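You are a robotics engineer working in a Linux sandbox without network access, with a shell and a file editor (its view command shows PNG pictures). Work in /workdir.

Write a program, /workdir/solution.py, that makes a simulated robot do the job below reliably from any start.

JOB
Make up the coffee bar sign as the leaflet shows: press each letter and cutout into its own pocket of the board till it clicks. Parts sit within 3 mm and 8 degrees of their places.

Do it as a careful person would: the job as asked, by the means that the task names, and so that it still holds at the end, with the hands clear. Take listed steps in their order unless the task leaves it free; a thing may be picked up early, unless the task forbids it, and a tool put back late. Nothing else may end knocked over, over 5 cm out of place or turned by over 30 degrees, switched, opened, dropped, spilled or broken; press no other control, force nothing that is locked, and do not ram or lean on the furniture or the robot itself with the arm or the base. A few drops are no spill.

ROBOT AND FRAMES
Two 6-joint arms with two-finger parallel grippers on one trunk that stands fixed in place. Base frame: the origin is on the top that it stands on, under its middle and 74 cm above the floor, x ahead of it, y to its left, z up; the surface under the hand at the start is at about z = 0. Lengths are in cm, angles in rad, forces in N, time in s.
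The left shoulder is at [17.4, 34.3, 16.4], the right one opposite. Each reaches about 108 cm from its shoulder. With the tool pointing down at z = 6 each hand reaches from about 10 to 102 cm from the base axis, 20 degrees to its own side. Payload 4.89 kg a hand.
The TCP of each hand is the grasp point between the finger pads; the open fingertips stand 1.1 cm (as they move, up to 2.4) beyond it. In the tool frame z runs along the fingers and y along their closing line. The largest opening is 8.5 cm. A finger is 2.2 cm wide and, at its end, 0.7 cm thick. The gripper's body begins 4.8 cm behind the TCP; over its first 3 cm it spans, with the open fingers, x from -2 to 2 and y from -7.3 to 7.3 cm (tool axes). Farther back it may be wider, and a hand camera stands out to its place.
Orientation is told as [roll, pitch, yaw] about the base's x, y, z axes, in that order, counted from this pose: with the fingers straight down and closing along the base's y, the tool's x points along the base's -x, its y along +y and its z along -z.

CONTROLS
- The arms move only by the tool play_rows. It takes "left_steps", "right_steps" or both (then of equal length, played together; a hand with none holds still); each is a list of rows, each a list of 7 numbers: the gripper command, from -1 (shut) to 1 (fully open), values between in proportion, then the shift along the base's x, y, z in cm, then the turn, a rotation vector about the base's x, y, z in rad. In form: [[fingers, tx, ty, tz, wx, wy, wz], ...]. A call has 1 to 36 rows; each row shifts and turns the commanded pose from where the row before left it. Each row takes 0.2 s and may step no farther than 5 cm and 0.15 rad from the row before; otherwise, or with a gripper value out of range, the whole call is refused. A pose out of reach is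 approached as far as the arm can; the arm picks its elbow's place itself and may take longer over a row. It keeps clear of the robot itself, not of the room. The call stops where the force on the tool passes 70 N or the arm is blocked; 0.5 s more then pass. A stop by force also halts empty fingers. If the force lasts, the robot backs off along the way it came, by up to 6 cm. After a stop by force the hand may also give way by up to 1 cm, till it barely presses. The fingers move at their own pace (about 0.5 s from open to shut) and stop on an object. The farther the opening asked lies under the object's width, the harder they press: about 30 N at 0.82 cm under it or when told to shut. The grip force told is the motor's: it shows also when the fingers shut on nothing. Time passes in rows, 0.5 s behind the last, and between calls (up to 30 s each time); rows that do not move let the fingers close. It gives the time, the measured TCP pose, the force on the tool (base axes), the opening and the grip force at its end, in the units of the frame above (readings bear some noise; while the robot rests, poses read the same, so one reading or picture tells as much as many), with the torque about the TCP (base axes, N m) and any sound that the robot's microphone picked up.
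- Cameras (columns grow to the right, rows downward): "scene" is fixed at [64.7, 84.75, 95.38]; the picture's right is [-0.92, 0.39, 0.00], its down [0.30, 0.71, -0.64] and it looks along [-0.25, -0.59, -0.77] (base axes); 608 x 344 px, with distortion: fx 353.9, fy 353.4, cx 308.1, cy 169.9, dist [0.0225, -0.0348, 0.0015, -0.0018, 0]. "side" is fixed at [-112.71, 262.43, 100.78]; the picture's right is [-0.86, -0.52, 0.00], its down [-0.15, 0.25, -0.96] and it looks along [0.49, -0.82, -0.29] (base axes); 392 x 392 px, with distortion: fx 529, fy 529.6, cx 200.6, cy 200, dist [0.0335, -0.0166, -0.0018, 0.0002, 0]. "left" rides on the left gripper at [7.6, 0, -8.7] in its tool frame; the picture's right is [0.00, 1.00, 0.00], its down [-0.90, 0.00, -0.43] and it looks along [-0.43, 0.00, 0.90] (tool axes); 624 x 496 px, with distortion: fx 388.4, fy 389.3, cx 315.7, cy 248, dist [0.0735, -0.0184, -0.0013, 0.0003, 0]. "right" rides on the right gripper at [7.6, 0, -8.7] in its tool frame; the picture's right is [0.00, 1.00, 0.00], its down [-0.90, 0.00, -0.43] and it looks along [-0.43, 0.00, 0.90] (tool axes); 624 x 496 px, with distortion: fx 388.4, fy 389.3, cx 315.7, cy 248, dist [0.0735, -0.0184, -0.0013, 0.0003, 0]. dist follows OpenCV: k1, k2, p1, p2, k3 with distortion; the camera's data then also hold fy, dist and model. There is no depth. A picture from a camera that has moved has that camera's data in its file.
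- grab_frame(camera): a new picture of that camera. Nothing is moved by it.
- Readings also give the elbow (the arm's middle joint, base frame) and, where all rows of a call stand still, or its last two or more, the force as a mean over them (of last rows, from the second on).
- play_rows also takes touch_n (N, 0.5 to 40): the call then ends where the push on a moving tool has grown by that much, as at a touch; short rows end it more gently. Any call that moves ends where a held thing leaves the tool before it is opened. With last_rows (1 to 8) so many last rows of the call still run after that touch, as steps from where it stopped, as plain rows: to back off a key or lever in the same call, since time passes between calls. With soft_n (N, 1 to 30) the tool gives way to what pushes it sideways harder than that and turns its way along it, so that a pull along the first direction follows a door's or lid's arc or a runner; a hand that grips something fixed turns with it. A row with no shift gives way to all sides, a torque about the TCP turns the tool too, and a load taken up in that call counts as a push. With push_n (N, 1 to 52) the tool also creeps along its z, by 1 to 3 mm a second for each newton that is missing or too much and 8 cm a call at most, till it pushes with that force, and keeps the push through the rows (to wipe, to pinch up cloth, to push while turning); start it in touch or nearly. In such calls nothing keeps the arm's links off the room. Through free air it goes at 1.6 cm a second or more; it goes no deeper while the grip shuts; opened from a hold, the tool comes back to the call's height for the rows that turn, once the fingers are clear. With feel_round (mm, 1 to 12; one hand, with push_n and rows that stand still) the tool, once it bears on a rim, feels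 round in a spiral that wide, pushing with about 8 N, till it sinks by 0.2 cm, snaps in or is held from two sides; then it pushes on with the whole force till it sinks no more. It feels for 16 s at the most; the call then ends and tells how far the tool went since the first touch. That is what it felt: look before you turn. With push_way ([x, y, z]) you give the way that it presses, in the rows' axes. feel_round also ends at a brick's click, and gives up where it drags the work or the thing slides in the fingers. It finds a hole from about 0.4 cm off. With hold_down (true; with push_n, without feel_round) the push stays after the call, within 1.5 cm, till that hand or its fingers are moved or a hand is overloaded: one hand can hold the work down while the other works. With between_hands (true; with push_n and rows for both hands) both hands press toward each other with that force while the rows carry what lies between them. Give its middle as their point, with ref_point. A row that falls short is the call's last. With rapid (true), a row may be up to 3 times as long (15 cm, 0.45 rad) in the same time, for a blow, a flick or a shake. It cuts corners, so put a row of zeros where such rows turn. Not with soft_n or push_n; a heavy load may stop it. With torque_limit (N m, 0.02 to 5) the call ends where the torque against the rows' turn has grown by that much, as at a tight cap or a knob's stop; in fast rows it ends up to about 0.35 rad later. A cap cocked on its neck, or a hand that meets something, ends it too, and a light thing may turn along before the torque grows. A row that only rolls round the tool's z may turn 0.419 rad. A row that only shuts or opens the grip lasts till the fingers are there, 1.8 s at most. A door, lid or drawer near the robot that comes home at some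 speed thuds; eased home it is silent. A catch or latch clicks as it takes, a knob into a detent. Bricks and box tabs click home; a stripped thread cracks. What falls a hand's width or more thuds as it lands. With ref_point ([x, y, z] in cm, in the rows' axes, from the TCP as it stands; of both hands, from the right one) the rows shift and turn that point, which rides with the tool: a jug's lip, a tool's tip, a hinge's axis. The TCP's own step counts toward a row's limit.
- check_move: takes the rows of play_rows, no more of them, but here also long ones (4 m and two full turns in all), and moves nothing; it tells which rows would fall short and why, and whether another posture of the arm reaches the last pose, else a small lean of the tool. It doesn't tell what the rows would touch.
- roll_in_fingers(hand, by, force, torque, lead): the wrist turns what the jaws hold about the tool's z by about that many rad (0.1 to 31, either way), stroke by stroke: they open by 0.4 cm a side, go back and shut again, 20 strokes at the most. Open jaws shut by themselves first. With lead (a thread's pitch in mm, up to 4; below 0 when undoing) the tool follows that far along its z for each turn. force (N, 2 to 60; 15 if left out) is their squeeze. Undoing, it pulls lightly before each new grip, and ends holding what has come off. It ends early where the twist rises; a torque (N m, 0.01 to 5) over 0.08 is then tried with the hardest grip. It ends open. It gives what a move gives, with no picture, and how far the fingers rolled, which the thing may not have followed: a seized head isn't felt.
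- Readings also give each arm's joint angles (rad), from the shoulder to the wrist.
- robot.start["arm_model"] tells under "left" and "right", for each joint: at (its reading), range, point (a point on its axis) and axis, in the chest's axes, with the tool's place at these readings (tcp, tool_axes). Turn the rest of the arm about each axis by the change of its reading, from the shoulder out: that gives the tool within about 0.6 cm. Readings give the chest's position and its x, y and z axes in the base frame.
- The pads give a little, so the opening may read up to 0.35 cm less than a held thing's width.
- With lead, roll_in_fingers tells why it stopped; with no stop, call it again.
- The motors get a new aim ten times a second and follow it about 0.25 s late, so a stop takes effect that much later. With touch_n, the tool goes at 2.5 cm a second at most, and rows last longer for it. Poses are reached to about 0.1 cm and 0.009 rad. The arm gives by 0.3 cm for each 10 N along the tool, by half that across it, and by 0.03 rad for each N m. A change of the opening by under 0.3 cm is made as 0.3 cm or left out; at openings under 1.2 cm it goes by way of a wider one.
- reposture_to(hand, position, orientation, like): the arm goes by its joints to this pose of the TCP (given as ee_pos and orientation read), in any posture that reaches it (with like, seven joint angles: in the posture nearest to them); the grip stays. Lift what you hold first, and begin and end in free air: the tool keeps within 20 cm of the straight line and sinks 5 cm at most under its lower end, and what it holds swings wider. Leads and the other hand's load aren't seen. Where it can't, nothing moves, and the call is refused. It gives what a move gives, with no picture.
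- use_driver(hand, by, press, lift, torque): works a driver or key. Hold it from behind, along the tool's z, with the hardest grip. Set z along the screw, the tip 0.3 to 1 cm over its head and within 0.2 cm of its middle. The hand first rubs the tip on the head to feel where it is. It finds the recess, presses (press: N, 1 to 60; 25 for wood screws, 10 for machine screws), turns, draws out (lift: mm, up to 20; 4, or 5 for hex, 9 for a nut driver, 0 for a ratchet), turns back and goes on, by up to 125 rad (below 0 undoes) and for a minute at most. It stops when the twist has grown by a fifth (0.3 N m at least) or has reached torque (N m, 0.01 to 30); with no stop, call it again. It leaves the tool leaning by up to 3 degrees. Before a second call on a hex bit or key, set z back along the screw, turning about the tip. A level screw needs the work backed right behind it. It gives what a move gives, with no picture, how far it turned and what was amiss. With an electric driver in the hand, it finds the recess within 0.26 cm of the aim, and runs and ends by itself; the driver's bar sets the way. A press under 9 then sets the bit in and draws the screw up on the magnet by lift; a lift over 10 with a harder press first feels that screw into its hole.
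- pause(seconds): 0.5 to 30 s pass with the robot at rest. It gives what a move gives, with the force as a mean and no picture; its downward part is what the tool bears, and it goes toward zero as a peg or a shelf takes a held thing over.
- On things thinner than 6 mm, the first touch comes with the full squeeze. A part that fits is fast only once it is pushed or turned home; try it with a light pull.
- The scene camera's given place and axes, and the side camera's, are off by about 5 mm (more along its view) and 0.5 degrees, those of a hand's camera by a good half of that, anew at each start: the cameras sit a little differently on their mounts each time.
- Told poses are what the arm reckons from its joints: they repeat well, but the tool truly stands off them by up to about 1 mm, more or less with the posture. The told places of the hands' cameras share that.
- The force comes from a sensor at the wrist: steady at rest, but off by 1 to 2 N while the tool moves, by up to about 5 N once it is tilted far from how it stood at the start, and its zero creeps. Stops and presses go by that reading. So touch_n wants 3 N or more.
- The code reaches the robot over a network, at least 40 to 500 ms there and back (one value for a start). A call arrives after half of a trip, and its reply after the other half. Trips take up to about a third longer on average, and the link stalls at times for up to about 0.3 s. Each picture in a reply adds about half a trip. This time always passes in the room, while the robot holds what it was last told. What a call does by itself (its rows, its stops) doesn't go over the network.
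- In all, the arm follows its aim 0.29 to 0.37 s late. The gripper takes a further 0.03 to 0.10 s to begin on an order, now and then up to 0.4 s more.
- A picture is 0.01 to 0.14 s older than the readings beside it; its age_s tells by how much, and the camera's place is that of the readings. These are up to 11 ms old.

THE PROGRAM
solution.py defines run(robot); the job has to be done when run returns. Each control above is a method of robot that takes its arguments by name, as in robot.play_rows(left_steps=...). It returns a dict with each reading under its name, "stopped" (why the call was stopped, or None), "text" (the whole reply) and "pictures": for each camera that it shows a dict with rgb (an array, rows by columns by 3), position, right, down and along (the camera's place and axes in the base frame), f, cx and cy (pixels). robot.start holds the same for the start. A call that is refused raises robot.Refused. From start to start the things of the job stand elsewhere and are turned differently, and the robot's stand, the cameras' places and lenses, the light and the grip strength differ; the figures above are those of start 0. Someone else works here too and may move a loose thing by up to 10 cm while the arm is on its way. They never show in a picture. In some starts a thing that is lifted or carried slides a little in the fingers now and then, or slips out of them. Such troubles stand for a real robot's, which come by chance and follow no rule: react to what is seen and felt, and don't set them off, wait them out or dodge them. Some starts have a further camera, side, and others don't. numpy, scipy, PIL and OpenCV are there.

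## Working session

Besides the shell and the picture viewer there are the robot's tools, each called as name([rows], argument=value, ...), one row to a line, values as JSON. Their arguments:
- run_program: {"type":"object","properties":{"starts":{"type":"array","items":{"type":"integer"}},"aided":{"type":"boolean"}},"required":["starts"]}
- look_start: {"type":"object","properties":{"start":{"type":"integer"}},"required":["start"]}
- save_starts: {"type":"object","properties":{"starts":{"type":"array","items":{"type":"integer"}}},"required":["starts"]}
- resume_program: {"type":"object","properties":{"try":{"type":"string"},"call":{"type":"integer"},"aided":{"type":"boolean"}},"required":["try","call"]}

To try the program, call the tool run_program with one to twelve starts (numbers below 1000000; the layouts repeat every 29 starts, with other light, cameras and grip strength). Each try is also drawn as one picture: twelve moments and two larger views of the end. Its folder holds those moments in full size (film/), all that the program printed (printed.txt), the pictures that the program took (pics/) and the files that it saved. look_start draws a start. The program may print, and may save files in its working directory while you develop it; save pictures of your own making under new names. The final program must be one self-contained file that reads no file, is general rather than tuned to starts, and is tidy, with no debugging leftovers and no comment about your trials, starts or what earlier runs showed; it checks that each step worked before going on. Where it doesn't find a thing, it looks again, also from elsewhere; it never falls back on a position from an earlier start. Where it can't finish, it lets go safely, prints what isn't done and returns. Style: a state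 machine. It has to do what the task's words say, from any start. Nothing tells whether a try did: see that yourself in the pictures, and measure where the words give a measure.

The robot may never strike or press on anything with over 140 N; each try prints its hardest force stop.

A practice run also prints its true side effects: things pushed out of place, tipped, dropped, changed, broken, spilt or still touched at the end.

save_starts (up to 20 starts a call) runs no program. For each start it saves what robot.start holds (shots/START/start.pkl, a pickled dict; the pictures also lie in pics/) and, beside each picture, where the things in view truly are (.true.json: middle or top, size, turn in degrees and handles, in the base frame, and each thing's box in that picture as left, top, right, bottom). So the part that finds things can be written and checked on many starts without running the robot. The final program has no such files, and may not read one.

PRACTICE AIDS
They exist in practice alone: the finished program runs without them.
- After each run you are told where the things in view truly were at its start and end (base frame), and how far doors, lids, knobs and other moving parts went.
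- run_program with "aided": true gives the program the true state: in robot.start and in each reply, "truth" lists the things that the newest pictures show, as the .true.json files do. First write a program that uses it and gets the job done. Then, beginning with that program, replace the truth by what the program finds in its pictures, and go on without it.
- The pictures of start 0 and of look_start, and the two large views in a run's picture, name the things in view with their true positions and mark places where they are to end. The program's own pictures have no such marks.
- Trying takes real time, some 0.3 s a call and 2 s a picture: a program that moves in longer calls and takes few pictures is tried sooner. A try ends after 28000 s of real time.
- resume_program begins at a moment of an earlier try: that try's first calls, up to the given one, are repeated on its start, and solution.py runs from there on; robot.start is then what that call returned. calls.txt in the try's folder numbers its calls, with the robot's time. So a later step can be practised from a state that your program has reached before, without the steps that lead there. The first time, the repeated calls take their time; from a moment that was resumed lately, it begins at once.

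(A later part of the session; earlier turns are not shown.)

View /workdir/v/see.png

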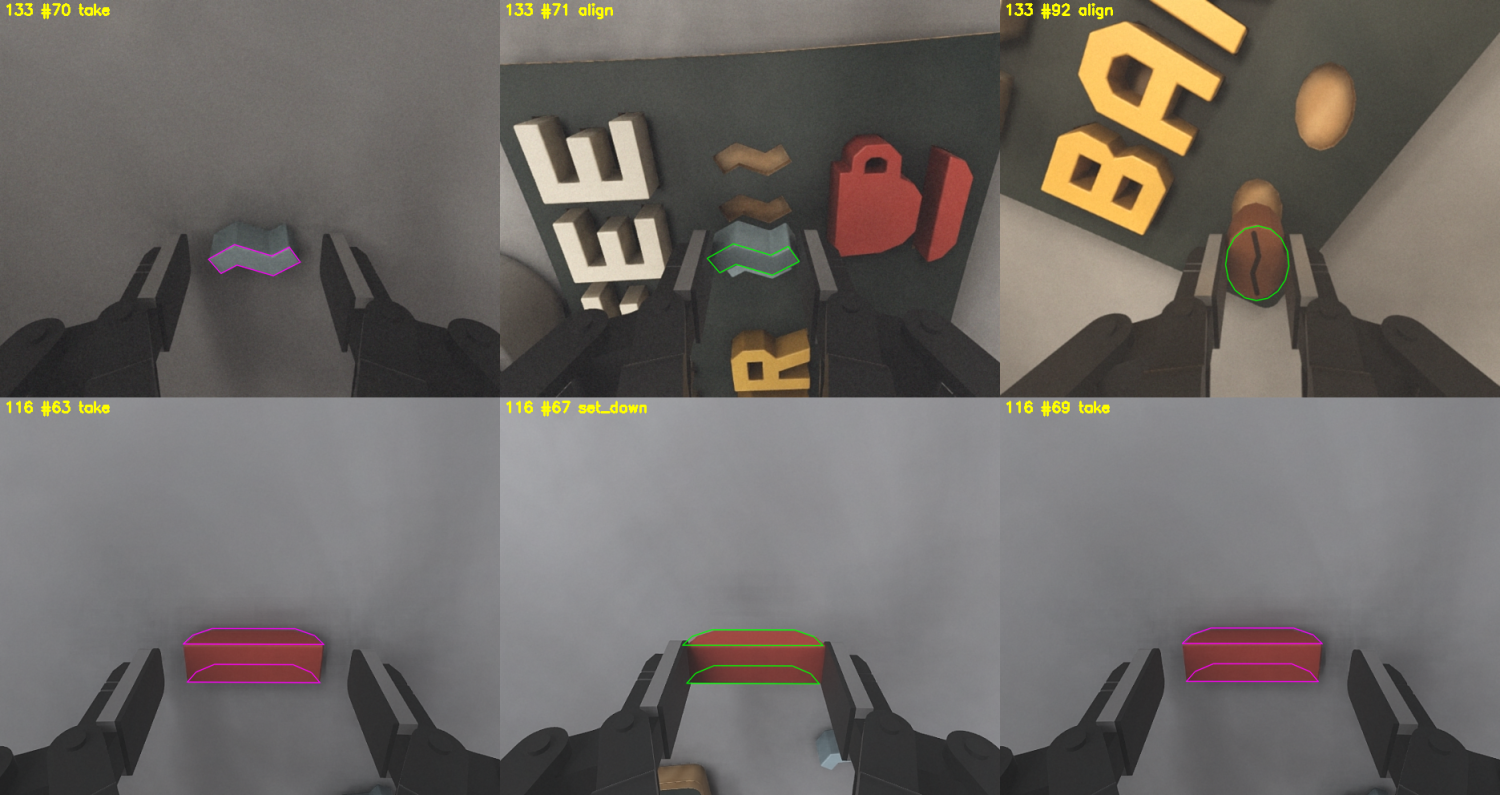

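```bash
cd /workdir && wc -l src/*.py && cat src/p0_head.py src/p1_shapes.py
```

```text
    71 src/dev_log.py
    33 src/dev_probe.py
    27 src/dev_survey.py
    68 src/p0_head.py
   210 src/p1_shapes.py
   126 src/p2_arm.py
   154 src/p3_room.py
    78 src/p4_view.py
   348 src/p5_see.py
   162 src/p6_hands.py
    86 src/p7_scout.py
   200 src/p8_plan.py
   405 src/p9_job.py
  1968 total
"""Makes up the coffee bar sign: every letter and cutout is pressed into its pocket.

Lengths are in cm, angles in rad, forces in N. A pose is a 4 x 4 matrix in the base frame.
"""
import itertools
import re

import cv2
import numpy as np
from scipy.optimize import least_squares
from scipy.spatial import ConvexHull
from scipy.spatial.transform import Rotation


# ---------------------------------------------------------------- poses

def pose_of(position=(0, 0, 0), rotvec=(0, 0, 0)):
    pose = np.eye(4)
    pose[:3, :3] = Rotation.from_rotvec(rotvec).as_matrix()
    pose[:3, 3] = position
    return pose


def flat_pose(x, y, z, yaw=0.0):
    return pose_of((x, y, z), (0, 0, yaw))


def inverse(pose):
    out = np.eye(4)
    out[:3, :3] = pose[:3, :3].T
    out[:3, 3] = -pose[:3, :3].T @ pose[:3, 3]
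    return out


def moved(pose, points):
    return np.asarray(points, float) @ pose[:3, :3].T + pose[:3, 3]


def shifted(pose, shift):
    out = np.array(pose)
    out[..., :3, 3] += shift
    return out


def step_between(start, goal):
    """Shift and rotation vector, in the base's axes, that lead from one pose to another."""
    turn = Rotation.from_matrix(goal[:3, :3] @ start[:3, :3].T).as_rotvec()
    return np.r_[goal[:3, 3] - start[:3, 3], turn]


def stepped(pose, step):
    out = shifted(pose, step[:3])
    out[:3, :3] = Rotation.from_rotvec(step[3:]).as_matrix() @ pose[:3, :3]
    return out


def gap(a, b):
    """Distance and angle between two poses."""
    step = step_between(a, b)
    return np.linalg.norm(step[:3]), np.linalg.norm(step[3:])


def yaw_of(pose):
    return np.arctan2(pose[1, 0], pose[0, 0])


def unit(v):
    return v / np.maximum(np.linalg.norm(v, axis=-1, keepdims=True), 1e-9)


# ---------------------------------------------------------------- the kit

THICK = 1.9                     # of every letter and cutout
BOARD_SIZE = (31.0, 23.0, 1.8)
POCKET_DEPTH = 0.5
POCKET_PLAY = 0.08
HALF_TURNS = {axis: pose_of(rotvec=np.pi * np.eye(3)[i]) for i, axis in enumerate("xyz")}


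def bounding_planes(corners):
    """Planes (normal, offset) round a convex body; the largest gives a lower bound of a distance."""
    cube = np.array([d for d in itertools.product((-1, 0, 1), repeat=3) if any(d)], float)
    normals = np.vstack([ConvexHull(corners).equations[:, :3], unit(cube)])
    normals = unit(np.unique(normals.round(4), axis=0))
    return np.c_[normals, -(corners @ normals.T).max(0)]


def lifted(ring, z):
    return np.c_[ring, np.full(len(ring), z)]


def outward(ring):
    """The outward normal of each side of a counter-clockwise ring."""
    along = unit(np.roll(ring, -1, 0) - ring)
    return np.c_[along[:, 1], -along[:, 0]]


def grown(ring, by):
    after = outward(ring)
    before = np.roll(after, 1, 0)
    return ring + by * (before + after) / (1 + (before * after).sum(1))[:, None]


def along_ring(ring, spacing, trim=0.1):
    """Points spread over a ring's sides, each with its side's number."""
    points, sides = [], []
    for i, (a, b) in enumerate(zip(ring, np.roll(ring, -1, 0))):
        length = np.linalg.norm(b - a)
        count = max(1, round((length - 2 * trim) / spacing))
        share = (trim + (np.arange(count) + 0.5) / count * (length - 2 * trim)) / length
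        points.append(a + share[:, None] * (b - a))
        sides += [i] * count
    return np.vstack(points), np.array(sides)


class Prism:
    """A flat body: an outline with holes, `thick` high, its origin in the middle."""

    CELL = 0.04

    def __init__(self, rings, thick):
        self.rings = [np.array(ring, float) for ring in rings]
        self.half = thick / 2
        self.corners = np.vstack([lifted(self.rings[0], z) for z in (self.half, -self.half)])
        self.radius = np.linalg.norm(self.corners, axis=1).max()
        self.planes = bounding_planes(self.corners)
        size = int(2 * self.radius / self.CELL) + 2
        self.face = np.zeros((size, size), np.uint8)
        cv2.fillPoly(self.face, [np.int32((ring + self.radius) / self.CELL) for ring in self.rings], 1)

    def contains(self, points):
        cell = np.clip((points[..., :2] + self.radius) / self.CELL, 0, len(self.face) - 1).astype(int)
        return (self.face[cell[..., 1], cell[..., 0]] > 0) & (np.abs(points[..., 2]) < self.half)


class Kind(Prism):
    """A sort of part. A grip is (closing direction in degrees, x, y, width); the first one
    leaves the fingers room between the neighbours on the board."""

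    def __init__(self, name, colour, rings, grips, same_turned=""):
        super().__init__(rings, THICK)
        self.name, self.colour = name, colour
        self.symmetries = [np.eye(4)] + [HALF_TURNS[axis] for axis in same_turned]
        self.grips = [(np.array([np.cos(np.radians(a)), np.sin(np.radians(a)), 0]), np.array([x, y, 0.0]), w)
                      for a, x, y, w in grips] + [(np.array([0, 0, 1.0]), np.zeros(3), THICK)]
        self.rests = self._resting_poses()
        slim = np.ptp(self.rings[0][:, 1]) < THICK
        self.usual_rests = [self.rests[0], self.rests[-1]] if slim else self.rests[:1]
        self.edges = self._edge_samples()

    def _resting_poses(self):
        """The ways in which it can lie on z = 0, face up first."""
        rows, cols = np.nonzero(self.face)
        weight = np.array([cols.mean(), rows.mean()]) * self.CELL - self.radius
        hull = self.rings[0][ConvexHull(self.rings[0]).vertices]
        downs = [np.array([0, 0, -1.0]), np.array([0, 0, 1.0])]
        for a, b, normal in zip(hull, np.roll(hull, -1, 0), outward(hull)):
            along = unit(b - a)
            if min((weight - a) @ along, (b - weight) @ along) > 0.1 * (a - weight) @ normal:
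                downs.append(np.r_[normal, 0])
        rests = []
        for down in downs:
            if any(-rest[2, :3] @ turn[:3, :3] @ down > 0.999 for rest in rests for turn in self.symmetries):
                continue
            axis = np.cross(down, (0, 0, -1)) if down[2] == 0 else np.array([1.0, 0, 0])
            rests.append(pose_of((0, 0, (self.corners @ down).max()), axis * np.arccos(-down[2])))
        return rests

    def _edge_samples(self):
        """Rows of (point, direction, normal of one face, normal of the other) along the sharp edges."""
        rows = []
        for ring in self.rings:
            normal = lifted(outward(ring), 0)
            points, sides = along_ring(ring, 0.22)
            for up in (np.array([0, 0, 1.0]), np.array([0, 0, -1.0])):
                rows += [(p, np.cross(up, normal[i]), up, normal[i])
                         for p, i in zip(lifted(points, up[2] * self.half), sides)]
            for corner, before, after in zip(ring, np.roll(normal, 1, 0), normal):
                if np.cross(before, after)[2] > 0:
                    rows += [(np.r_[corner, z], (0, 0, 1), before, after) for z in np.linspace(-0.75, 0.75, 7)]
        return np.array(rows, float)

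    def flips(self, pose):
        """How many quarter flips bring it from this pose to lying face up."""
        return 1 - round(max((pose @ turn)[2, 2] for turn in self.symmetries))

    def gap(self, a, b):
        return min((gap(a, b @ turn) for turn in self.symmetries), key=lambda g: g[1])


def ellipse(a, b, degrees, corners=16):
    t = np.arange(corners) * 2 * np.pi / corners
    return moved(flat_pose(0, 0, 0, np.radians(degrees)), np.c_[a * np.cos(t), b * np.sin(t), 0 * t])[:, :2]


KINDS = {kind.name: kind for kind in [
    Kind("C", "cream", [[(-1.8, -1.5), (-.9, -2.4), (1.8, -2.4), (1.8, -1.42), (-.5, -1.42), (-.82, -1.1),
                         (-.82, 1.1), (-.5, 1.42), (1.8, 1.42), (1.8, 2.4), (-.9, 2.4), (-1.8, 1.5)]],
         [(90, 0.1, 0, 4.8), (0, 0, 1.3, 3.6)], "x"),
    Kind("O", "cream", [[(-1.8, -1.5), (-.9, -2.4), (.9, -2.4), (1.8, -1.5), (1.8, 1.5), (.9, 2.4), (-.9, 2.4),
                         (-1.8, 1.5)],
                        [(-.82, -1.1), (-.82, 1.1), (-.5, 1.42), (.5, 1.42), (.82, 1.1), (.82, -1.1), (.5, -1.42),
                         (-.5, -1.42)]],
         [(90, 0, 0, 4.8), (0, 0, 0, 3.6)], "zxy"),
    Kind("F", "cream", [[(-1.8, -2.4), (-.82, -2.4), (-.82, -.48), (1.2, -.48), (1.2, .48), (-.82, .48),
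                         (-.82, 1.42), (1.8, 1.42), (1.8, 2.4), (-1.8, 2.4)]],
         [(90, -0.9, 0, 4.8), (0, 0, 1.4, 3.6), (0, -1.31, -1.75, 0.98)]),
    Kind("E", "cream", [[(-1.8, -2.4), (1.8, -2.4), (1.8, -1.42), (-.82, -1.42), (-.82, -.48), (1.2, -.48),
                         (1.2, .48), (-.82, .48), (-.82, 1.42), (1.8, 1.42), (1.8, 2.4), (-1.8, 2.4)]],
         [(90, -0.2, 0, 4.8), (0, 0, 1.4, 3.6)], "x"),
    Kind("B", "yellow", [[(-1.8, -2.4), (1, -2.4), (1.8, -1.6), (1.8, -.55), (1.3, .05), (1.7, .6), (1.7, 1.7),
                          (1, 2.4), (-1.8, 2.4)],
                         [(-.82, -1.44), (-.82, -.48), (.75, -.48), (.75, -1.44)],
                         [(-.82, .48), (-.82, 1.44), (.75, 1.44), (.75, .48)]],
         [(90, -0.2, 0, 4.8), (0, 0, -0.7, 3.6)]),
    Kind("A", "yellow", [[(-1.8, -2.4), (-.82, -2.4), (-.82, -1), (.82, -1), (.82, -2.4), (1.8, -2.4), (1.8, 1.4),
                          (.8, 2.4), (-.8, 2.4), (-1.8, 1.4)],
                         [(-.82, 0), (-.82, 1.05), (-.42, 1.44), (.42, 1.44), (.82, 1.05), (.82, 0)]],
         [(90, 0, 0, 4.8), (0, 0, 0, 3.6)], "y"),
    Kind("R", "yellow", [[(-1.8, -2.4), (-.82, -2.4), (-.82, -.5), (-.08, -.5), (.72, -2.4), (1.76, -2.4),
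                          (.98, -.42), (1.8, .3), (1.8, 1.6), (1, 2.4), (-1.8, 2.4)],
                         [(-.82, .48), (-.82, 1.44), (.85, 1.44), (.85, .48)]],
         [(90, -0.7, 0, 4.8), (0, 0, 0.6, 3.6)]),
    Kind("cup", "red", [[(-2.9, 1.9), (-2.75, -.4), (-2.25, -1.4), (-1.5, -1.9), (.3, -1.9), (.95, -1.45),
                         (1.25, -.8), (2.3, -.7), (2.9, -.1), (2.9, .85), (2.4, 1.4), (1.66, 1.4), (1.68, 1.9)],
                        [(1.55, -.15), (1.55, .8), (2.1, .8), (2.35, .55), (2.35, .15), (2.1, -.15)]],
         [(90, -0.5, 0, 3.8), (0, 0.03, 0.3, 5.75)]),
    Kind("saucer", "red", [[(-2.8, .6), (-2.55, -.05), (-1.8, -.6), (1.8, -.6), (2.55, -.05), (2.8, .6)]],
         [(0, 0, 0.4, 5.6), (90, 0, 0, 1.2)], "y"),
    Kind("steam", "blue", [[(-.78, -.72), (-.17, -1.8), (.55, -1.38), (.18, -.7), (.78, .72), (.17, 1.8),
                            (-.55, 1.38), (-.18, .7)]],
         [(87, 0, 0, 3.6), (-8, 0, 0, 1.4)], "z"),
    Kind("bean", "brown", [ellipse(1.8, 1.25, 30)], [(120, 0, 0, 2.5), (30, 0, 0, 3.6)], "z"),
]}

# The pockets (kind, x, y on the board) in the order of the leaflet's steps.
POCKETS = [(KINDS[name], x, y) for name, x, y in [
    ("C", -11.5, 7.2), ("O", -6.9, 7.2), ("F", -2.3, 7.2),
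    ("F", 2.3, 7.2), ("E", 6.9, 7.2), ("E", 11.5, 7.2),
    ("B", -11.5, -0.4), ("A", -6.9, -0.4), ("R", -2.3, -0.4),
    ("cup", 8.81, -5.8), ("saucer", 8.2, -9.1),
    ("steam", 5.5, 0), ("steam", 8.2, 0), ("steam", 10.9, 0),
    ("bean", -10, -7.3), ("bean", -4, -7.3)]]
POCKET_RIMS = [grown(kind.rings[0], POCKET_PLAY) + (x, y) for kind, x, y in POCKETS]
BOARD = Prism([np.array([(-1, -1), (1, -1), (1, 1), (-1, 1)]) * BOARD_SIZE[:2] / 2], BOARD_SIZE[2])


def seat_pose(board, pocket):
    """Where a part lies once it has clicked into that pocket."""
    _, x, y = POCKETS[pocket]
    return board @ pose_of((x, y, BOARD.half - POCKET_DEPTH + THICK / 2))


class Solid:
    """A convex obstacle."""

    def __init__(self, corners):
        self.corners = np.array(corners, float)
        self.radius = np.linalg.norm(self.corners, axis=1).max()
        self.planes = bounding_planes(self.corners)


# The leaflet leans on a prop. Its origin is the middle of the foot edge; x points away from the reader.
LEAFLET_WIDTH, LEAFLET_LENGTH, LEAFLET_LEAN = 42.6, 30.4, np.radians(30)
LEAFLET = Solid([(x, y, z) for y in (-LEAFLET_WIDTH / 2, LEAFLET_WIDTH / 2) for x, z in
                 [(0, 0), (LEAFLET_LENGTH * np.sin(LEAFLET_LEAN), LEAFLET_LENGTH * np.cos(LEAFLET_LEAN)), (19.5, 0)]])
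# Its nine pictures as (brightness, corners in cm from the middle of the foot edge); the paper is 1.
LEAFLET_PICTURES = [(0.3 if shift < 0 else 0.6, np.array([(-4.05, 19.8), (3, 18.55), (4.1, 23.2), (-2.9, 24.7)]) + (shift, 0))
                    for shift in (-13.35, 0, 13.35)] + [
    (0.6, [(-17.8, 11.1), (-10.2, 9.8), (-9.1, 14.8), (-16.7, 16)]), (0.6, [(-6.6, 11.1), (2.6, 9.6), (4.3, 16.2), (-6.6, 16.2)]),
    (0.6, [(6.9, 9.5), (16.1, 9.5), (17.6, 15.7), (6.9, 16.2)]), (0.6, [(-16.9, 2.3), (-6.7, 0.8), (-6.7, 7.4), (-15.7, 7.3)]),
    (0.3, [(-5.3, 2.7), (4, 1.1), (5.5, 7.1), (-3.9, 8.7)]), (0.3, [(8.9, 1.1), (18.1, 1.1), (18.1, 7.9), (8.9, 7.9)])]

# The robot's mast between the arms: foot, plate and pole.
MAST = [Solid(np.vstack([lifted(ellipse(r, r, 0), z) for r, z in ((5.3, 0), (5.3, 4.4), (4.5, 8.6))])),
        Solid(list(itertools.product((-11, 7.5), (-2.8, 2.8), (8.5, 10.7)))),
        Solid([(x - 0.19 * h, y, 10 + h) for x in (-3.5, 2) for y in (-2, 2) for h in (0, 90)])]
CAMERA_BODY = Solid(list(itertools.product((-4, 4), repeat=3)))
```

```bash
cd /workdir && cat src/p2_arm.py src/p3_room.py src/p4_view.py
```

```text
# ---------------------------------------------------------------- the arms

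UPPER_ARM, FOREARM, WRIST_LINK, WRIST_TO_TCP = 42.5, 39.2, 10.0, 24.2
SHOULDER_HEIGHT, TOOL_OFFSET = 16.4, 13.4
FULL_OPENING = 8.5
CAMERA_IN_TOOL = pose_of((7.6, 0, -8.7), (0, -0.445, 0)) @ flat_pose(0, 0, 0, np.pi / 2)
UP = np.array([0, 0, 1.0])


def fingertip(opening):
    """How far the fingertips stand beyond the TCP."""
    return np.sqrt(5.67 ** 2 - (opening / 2 - 0.55) ** 2) - 3.2


def gripper_balls(opening):
    """The fingers' ends and the rest of the hand as rows of (x, y, z, radius) in the tool frame."""
    tip, y = fingertip(opening), opening / 2
    pads = [(x, y + 0.38, tip - z, 0.38) for x in (-0.72, 0, 0.72) for z in (0.42, 1.0)]
    backs = [(x, y + 0.75, tip - z, 0.75) for x in (-0.45, 0.45) for z in (1.3, 2.2, 3.2)]
    knuckles = [(0, y + 1.4, tip - 5, 1.9), (0, 3.6 + y * 0.35, tip - 7, 2.3), (0, 4.2 + y * 0.25, -7.5, 2.4)]
    body = [(0, 0, -7.5, 3.9), (0, 0, -11.5, 4.4), (0, 0, -16, 4.6), (-4.2, 0, -10.2, 3.0), (4.8, 0, -11.5, 2.0),
            (8, -1, -10, 2.6), (8, 1, -10, 2.6)]
    fingers, knuckles = np.array(pads + backs), np.array(knuckles)
    mirror = (1, -1, 1, 1)
    return np.vstack([fingers, fingers * mirror]), np.vstack([knuckles, knuckles * mirror, body])


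class Arm:
    """One arm. A posture is (heading, reach, height, pitch, lean, roll): the turn of the first joint, the
    TCP's place in the arm's upright plane, and the tool's three angles. Methods take arrays of them."""

    # radii of the balls that link_centres() places: foot, shoulder, upper arm, elbow, forearm, wrist
    LINK_RADII = np.array([7.7, 6.5, 6.8] + [6.9] * 2 + [5.4] * 6 + [6.9, 6.5, 6.2] + [4.5] * 7 + [5.0] * 6)
    MOVING, ROOT, FORE, WRIST = slice(3, 27), slice(0, 11), slice(14, 22), slice(23, 27)

    def __init__(self, name, model):
        self.name = name
        self.base = np.r_[model["point"][0][:2], 0.0]
        self.side = np.sign(self.base[1])
        limits = np.delete(np.array(model["range"]), 2, 0)
        self.low, self.high = limits[:, 0] + 0.06, limits[:, 1] - 0.06
        self.low[2], self.high[2] = 0.35, min(self.high[2], 2.76)     # the elbow neither straight nor shut
        self.parked = np.array([0, 38.0, 52.0, 0.2, 0, 0])

    def _axes(self, heading):
        cos, sin, zero = np.cos(heading), np.sin(heading), np.zeros_like(heading)
        return np.stack([cos, sin, zero], -1), self.side * np.stack([sin, -cos, zero], -1)

    def _frame(self, posture):
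        heading, _, _, pitch, lean, _ = np.moveaxis(posture, -1, 0)
        ahead, inward = self._axes(heading)
        pitch, lean = pitch[..., None], lean[..., None]
        link = np.cos(pitch) * ahead - np.sin(pitch) * UP
        tool = -np.cos(lean) * (np.sin(pitch) * ahead + np.cos(pitch) * UP) - np.sin(lean) * inward
        return ahead, inward, link, tool

    def pose(self, posture):
        ahead, inward, link, tool = self._frame(posture)
        roll = -self.side * posture[..., 5:]
        x = -np.cos(roll) * link + np.sin(roll) * np.cross(link, tool)
        tcp = (self.base + posture[..., 1:2] * ahead + posture[..., 2:3] * UP
               + (TOOL_OFFSET - WRIST_TO_TCP * np.sin(posture[..., 4:5])) * inward)
        pose = np.zeros(posture.shape[:-1] + (4, 4))
        pose[..., :3, :], pose[..., 3, 3] = np.stack([x, np.cross(tool, x), tool, tcp], -1), 1
        return pose

    def posture(self, pose):
        x, tool, tcp = pose[..., :3, 0], pose[..., :3, 2], pose[..., :3, 3] - self.base
        wrist = tcp - WRIST_TO_TCP * tool
        offset = np.arcsin(TOOL_OFFSET / np.maximum(np.hypot(wrist[..., 0], wrist[..., 1]), TOOL_OFFSET))
        heading = np.arctan2(wrist[..., 1], wrist[..., 0]) + self.side * offset
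        ahead, inward = self._axes(heading)
        pitch = np.arctan2(-(tool * ahead).sum(-1), -tool[..., 2])
        lean = -np.arcsin(np.clip((tool * inward).sum(-1), -1, 1))
        link = np.cos(pitch)[..., None] * ahead - np.sin(pitch)[..., None] * UP
        roll = -self.side * np.arctan2((x * np.cross(link, tool)).sum(-1), -(x * link).sum(-1))
        return np.stack([heading, (tcp * ahead).sum(-1), tcp[..., 2], pitch, lean, roll], -1)

    def joints(self, posture):
        heading, reach, height, pitch, lean, roll = np.moveaxis(posture, -1, 0)
        back = WRIST_TO_TCP * np.cos(lean)
        u = reach + back * np.sin(pitch) - WRIST_LINK * np.cos(pitch)
        v = height + back * np.cos(pitch) + WRIST_LINK * np.sin(pitch) - SHOULDER_HEIGHT
        bend = (u * u + v * v - UPPER_ARM ** 2 - FOREARM ** 2) / (2 * UPPER_ARM * FOREARM)
        elbow = np.arccos(np.clip(bend, -1, 1))
        shoulder = np.arctan2(u, v) - np.arctan2(FOREARM * np.sin(elbow), UPPER_ARM + FOREARM * np.cos(elbow))
        return np.stack([-self.side * heading, shoulder, elbow, shoulder + elbow - pitch, lean + np.pi / 2, roll], -1)

    def in_reach(self, posture):
        joints = self.joints(posture)
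        wrist_ahead = posture[..., 1] + WRIST_TO_TCP * np.cos(posture[..., 4]) * np.sin(posture[..., 3])
        return (((joints > self.low) & (joints < self.high)).all(-1) & (wrist_ahead > 10)
                & (np.abs(posture[..., 4]) < 1.15))

    def link_centres(self, posture):
        ahead, inward, link, tool = self._frame(posture)
        joints = self.joints(posture)
        upper, fore = (np.sin(a)[..., None] * ahead + np.cos(a)[..., None] * UP
                       for a in (joints[..., 1], joints[..., 1] + joints[..., 2]))
        foot = self.base + 0 * ahead
        shoulder = foot + SHOULDER_HEIGHT * UP
        elbow = shoulder + UPPER_ARM * upper
        wrist = elbow + FOREARM * fore
        middle = wrist + TOOL_OFFSET * inward
        last = middle + WRIST_LINK * link
        return np.stack([foot + UP, foot + 9 * UP, shoulder] + [shoulder + d * inward for d in (7.5, 14.5)]
                        + [shoulder + 13.8 * inward + d * upper for d in np.linspace(8, 35, 6)]
                        + [elbow + d * inward for d in (14.5, 7.5, 1)]
                        + [elbow + 0.7 * inward + d * fore for d in np.linspace(7, 34, 7)]
                        + [wrist, wrist + 6 * inward, middle - 2 * link, middle + 4 * link, last - 2 * tool,
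                           last + 3.5 * tool], -2)

    def balls(self, posture, opening=FULL_OPENING):
        """The whole arm at one posture."""
        hand = np.vstack(gripper_balls(opening))
        return np.vstack([np.c_[self.link_centres(posture), self.LINK_RADII],
                          np.c_[moved(self.pose(posture), hand[:, :3]), hand[:, 3]]])


def ball_gaps(centres, radii, other_centres, other_radii):
    """For each posture, the least gap between two sets of balls."""
    squares = ((centres ** 2).sum(-1)[..., None] + (other_centres ** 2).sum(-1)[..., None, :]
               - 2 * centres @ np.swapaxes(other_centres, -1, -2))
    return (np.sqrt(np.maximum(squares, 0)) - radii[:, None] - other_radii).min((-1, -2))


# ---------------------------------------------------------------- what stands where

ROW_SHIFT, ROW_TURN = 4.6, 0.14
BACK_WALL = 76.0
MARGIN = 0.7                    # kept from walls, the leaflet and the robot itself
ARM_MARGIN = 1.2                # kept from the arms on top of that


class Part:
    """A letter or cutout, with how well it fitted (0 to 1) the picture and from how far that was taken."""

    def __init__(self, kind, pose, quality=1.0, distance=30.0):
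        self.kind, self.pose, self.quality, self.distance = kind, pose, quality, distance

    def heights(self):
        z = moved(self.pose, self.kind.corners)[:, 2]
        return z.min(), z.max()


def solid_gaps(body, pose, centres, radii):
    """For each set of balls, the least gap to a convex body."""
    gaps = np.linalg.norm(centres - pose[:3, 3], axis=-1) - body.radius - radii
    near = gaps < 3
    local = moved(inverse(pose), centres[near])
    gaps[near] = ((local @ body.planes[:, :3].T + body.planes[:, 3]).max(-1)
                  - np.broadcast_to(radii, near.shape)[near])
    return gaps.min(-1)


class Room:
    """What is known of the surroundings, and which postures and ways are free."""

    def __init__(self, arms, camera_places):
        self.arms = arms
        self.fixed = [(solid, np.eye(4)) for solid in MAST] + [(CAMERA_BODY, pose_of(p)) for p in camera_places]
        self.board = None
        self.leaflet = None
        self.loose = []
        self.filled = set()
        self.fallen = set()     # kinds of which a part may lie in any way
        self.right_wall = -57.0
        self.barred = []        # (arm, posture) that turned out to be beyond reach

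    def other(self, arm):
        return next(a for a in self.arms if a is not arm)

    def missing(self, kind):
        return sum(pocket[0] is kind for i, pocket in enumerate(POCKETS) if i not in self.filled)

    def seated(self):
        return [Part(POCKETS[i][0], seat_pose(self.board, i)) for i in sorted(self.filled)]

    def over_board(self, points, border=0.0):
        if self.board is None:
            return np.zeros(points.shape[:-1], bool)
        local = moved(inverse(self.board), points)
        return (np.abs(local[..., :2]) < np.array(BOARD_SIZE[:2]) / 2 + border).all(-1)

    def over_table(self, points):
        middle = 0 if self.board is None else self.board[1, 3]
        return (np.abs(points[..., 0] - 34) < 40) & (np.abs(points[..., 1] - middle) < 68)

    def low_things(self, but=None):
        things = [(part.kind, part.pose) for part in self.loose if part is not but]
        if self.board is not None:
            things += [(BOARD, self.board)] + [(part.kind, part.pose) for part in self.seated()]
        return things

    def tall_things(self):
        return self.fixed + ([] if self.leaflet is None else [(LEAFLET, self.leaflet)])

    def travel_height(self):
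        """Above this, nothing that lies on the table is met."""
        if self.leaflet is None:
            return 0.0
        return 0.9 + max([BOARD_SIZE[2] - POCKET_DEPTH + THICK] + [part.heights()[1] for part in self.loose])

    def clearance(self, arm, postures, opening, travelling=False, load=None, but=None, other=None):
        """For each posture the room to spare, below zero where it is blocked or out of reach.

        `load` holds the corners of a held part in the tool frame, `other` the other arm's posture."""
        spare = np.full(len(postures), -10.0)
        reached = arm.in_reach(postures)
        for barred_arm, posture in self.barred:
            reached &= (barred_arm is not arm) | (row_count(postures, posture) > 0.7)
        if not reached.any():
            return spare
        fingers, hand = gripper_balls(opening)
        carried = np.zeros((0, 4)) if load is None else np.c_[load, np.zeros(len(load))]
        balls = np.vstack([hand, fingers, carried])
        poses, links = arm.pose(postures[reached]), arm.link_centres(postures[reached])
        tool = balls[:, :3] @ np.swapaxes(poses[:, :3, :3], 1, 2) + poses[:, None, :3, 3]
        centres = np.concatenate([links[:, arm.MOVING], tool], 1)
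        radii = np.r_[arm.LINK_RADII[arm.MOVING], balls[:, 3]]
        second = self.other(arm)
        second = second.balls(second.parked if other is None else other)
        gaps = [(BACK_WALL - centres[..., 0] - radii).min(1), (centres[..., 1] - radii - self.right_wall).min(1),
                ball_gaps(centres, radii, second[:, :3], second[:, 3]) - ARM_MARGIN,
                ball_gaps(tool, balls[:, 3], links[:, arm.ROOT], arm.LINK_RADII[arm.ROOT]) - ARM_MARGIN,
                ball_gaps(tool, balls[:, 3], links[:, arm.FORE], arm.LINK_RADII[arm.FORE]),
                ball_gaps(links[:, arm.WRIST], arm.LINK_RADII[arm.WRIST], links[:, arm.ROOT],
                          arm.LINK_RADII[arm.ROOT])]
        gaps += [solid_gaps(body, pose, centres, radii) for body, pose in self.tall_things()]
        gaps = [np.min(gaps, 0) - MARGIN]
        if travelling:
            gaps.append((centres[..., 2] - radii).min(1) - self.travel_height())
        else:
            radii = radii + np.where(radii > 1, 0.4, 0.08)
            gaps.append((centres[..., 2] - radii).min(1))
            gaps += [solid_gaps(body, pose, centres, radii) for body, pose in self.low_things(but)]
        spare[reached] = np.min(gaps, 0)
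        return spare

    def route(self, arm, start, goal, opening, load=None, other=None):
        """Postures that lead freely from start to goal when passed straight, or None."""
        def spare(postures):
            return self.clearance(arm, postures, opening, True, load, other=other)

        ends = np.minimum(spare(np.array([start, goal])) - 0.05, 0)
        if ends[1] < -0.5:
            return None

        def free(way):
            for i, (a, b) in enumerate(zip(way, way[1:])):
                share = np.linspace(0, 1, 3 + int(3 * row_count(a, b)))
                allowed = np.minimum((i == 0) * ends[0] * (1 - share ** 2), (i == len(way) - 2) * ends[1] * share)
                if (spare(a + share[:, None] * (b - a)) < allowed).any():
                    return False
            return True

        if free([start, goal]):
            return [start, goal]
        random = np.random.default_rng(0)
        spread = np.array([0.3, 10, 10, 0.25, 0.25, 0.5])
        rise = np.array([0, 0, 1.0, 0, 0, 0])
        ways = [[start + a * rise, goal + b * rise] for a in (3, 10, 20, 32) for b in (3, 10, 20, 32)]
        for size in np.linspace(0.2, 2.0, 500):
            shares = np.sort(random.random(1 + (random.random() < 0.6)) * 1.4 - 0.2).clip(0, 1)
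            ways.append([start + s * (goal - start) + size * (random.normal(size=6) * spread + 6 * rise)
                         for s in shares])
        usable = iter(spare(np.array([via for way in ways for via in way])) > 0.3)
        ways = [[start, *way, goal] for way in ways if all([next(usable) for _ in way])]
        ways.sort(key=lambda way: sum(row_count(a, b) + 2 for a, b in zip(way, way[1:])))
        return next((way for way in ways if free(way)), None)


def row_count(a, b):
    """About how many rows the straight way between two postures takes."""
    d = b - a
    sweep = d[..., 0] * np.hypot((a[..., 1] + b[..., 1]) / 2, TOOL_OFFSET)
    shift = np.sqrt(sweep ** 2 + d[..., 1] ** 2 + d[..., 2] ** 2) + WRIST_TO_TCP * np.abs(d[..., 4])
    return np.maximum(shift / ROW_SHIFT, np.linalg.norm(d[..., [0, 3, 4, 5]], axis=-1) / ROW_TURN)


# ---------------------------------------------------------------- pictures

class View:
    """One picture of a hand camera. `mount` corrects the camera's told place; `hidden` marks the
    pixels in which the robot or the leaflet stands in front of the table."""

    def __init__(self, picture, mount, balls, solids):
        self.rgb = picture["rgb"]
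        self.height, self.width = self.rgb.shape[:2]
        self.told = pose_of(picture["position"])
        self.told[:3, :3] = Rotation.from_matrix(np.c_[picture["right"], picture["down"], picture["along"]]).as_matrix()
        self.camera = self.told @ mount
        self.eye = self.camera[:3, 3]
        self.focal = np.array([picture["f"], picture.get("fy", picture["f"])])
        self.centre = np.array([picture["cx"], picture["cy"]])
        self.dist = np.array(picture.get("dist", np.zeros(5)), float)
        self.hidden = np.zeros((self.height, self.width), np.uint8)
        for ball in balls:
            self.cover(self.hidden, ball[:3] + 1.08 * ball[3] * BALL_POINTS)
        for body, pose in solids:
            self.hide(body, pose)
        self.tones = None

    def balance(self, white):
        """Sets `tones`: per pixel the logs of red over green and blue over green, and of the brightness."""
        red, green, blue = cv2.split(np.log(cv2.GaussianBlur(self.rgb / np.float32(white), (0, 0), 0.8) + 10))
        self.tones = cv2.merge([red - green, blue - green, (red + green + blue) / 3])

    def hide(self, body, pose):
        corners = moved(pose, body.corners)
        share = np.linspace(0, 1, 30 if body.radius > 5 else 1)[:, None, None, None]
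        self.cover(self.hidden, (share * corners[:, None] + (1 - share) * corners).reshape(-1, 3))

    def cover(self, mask, points):
        """Marks the hull of these points in a mask."""
        local = (points - self.eye) @ self.camera[:3, :3]
        points = points[local[:, 2] > 0.6 * np.hypot(local[:, 0], local[:, 1])]
        if len(points) > 2:
            cv2.fillConvexPoly(mask, cv2.convexHull(np.int32(self.project(points))), 1)

    def project(self, points):
        local = (points - self.eye) @ self.camera[:3, :3]
        flat = local[..., :2] / np.maximum(local[..., 2:], 1e-3)
        flat /= np.maximum(np.linalg.norm(flat, axis=-1, keepdims=True) / 1.7, 1)
        x, y = flat[..., 0], flat[..., 1]
        k1, k2, p1, p2, k3 = self.dist
        r = x * x + y * y
        bounded = np.minimum(r, 1.3)
        radial = 1 + bounded * (k1 + bounded * (k2 + bounded * k3))
        return np.stack([x * radial + 2 * p1 * x * y + p2 * (r + 2 * x * x),
                         y * radial + p1 * (r + 2 * y * y) + 2 * p2 * x * y], -1) * self.focal + self.centre

    def on_level(self, pixels, z):
        """Where the rays through these pixels meet a level plane."""
        matrix = np.vstack([np.c_[np.diag(self.focal), self.centre], (0, 0, 1)])
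        flat = cv2.undistortPoints(np.reshape(pixels, (-1, 1, 2)).astype(float), matrix, self.dist)[:, 0]
        rays = np.c_[flat, np.ones(len(flat))] @ self.camera[:3, :3].T
        return self.eye + rays * ((z - self.eye[2]) / np.minimum(rays[:, 2], -1e-3))[:, None]

    def sample(self, image, pixels):
        pixels = pixels.astype(np.float32)
        return cv2.remap(image, pixels[..., 0], pixels[..., 1], cv2.INTER_LINEAR, borderMode=cv2.BORDER_REPLICATE)

    def flattened(self, image, middle, cells, cell):
        """A level patch of the room round a point, with x along its columns, and which of it is in sight."""
        x, y = np.meshgrid(*[(np.arange(n) - (n - 1) / 2) * cell for n in cells])
        pixels = self.project(middle + np.stack([x, y, 0 * x], -1))
        return self.sample(image, pixels), self.shows(pixels)

    def shows(self, pixels, border=2):
        u, v = np.moveaxis(np.rint(pixels).astype(int), -1, 0)
        inside = (u >= border) & (u < self.width - border) & (v >= border) & (v < self.height - border)
        return inside & (self.hidden[v.clip(0, self.height - 1), u.clip(0, self.width - 1)] == 0)


BALL_POINTS = unit(np.array([d for d in itertools.product((-2, -1, 0, 1, 2), repeat=3) if max(np.abs(d)) == 2]))
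```

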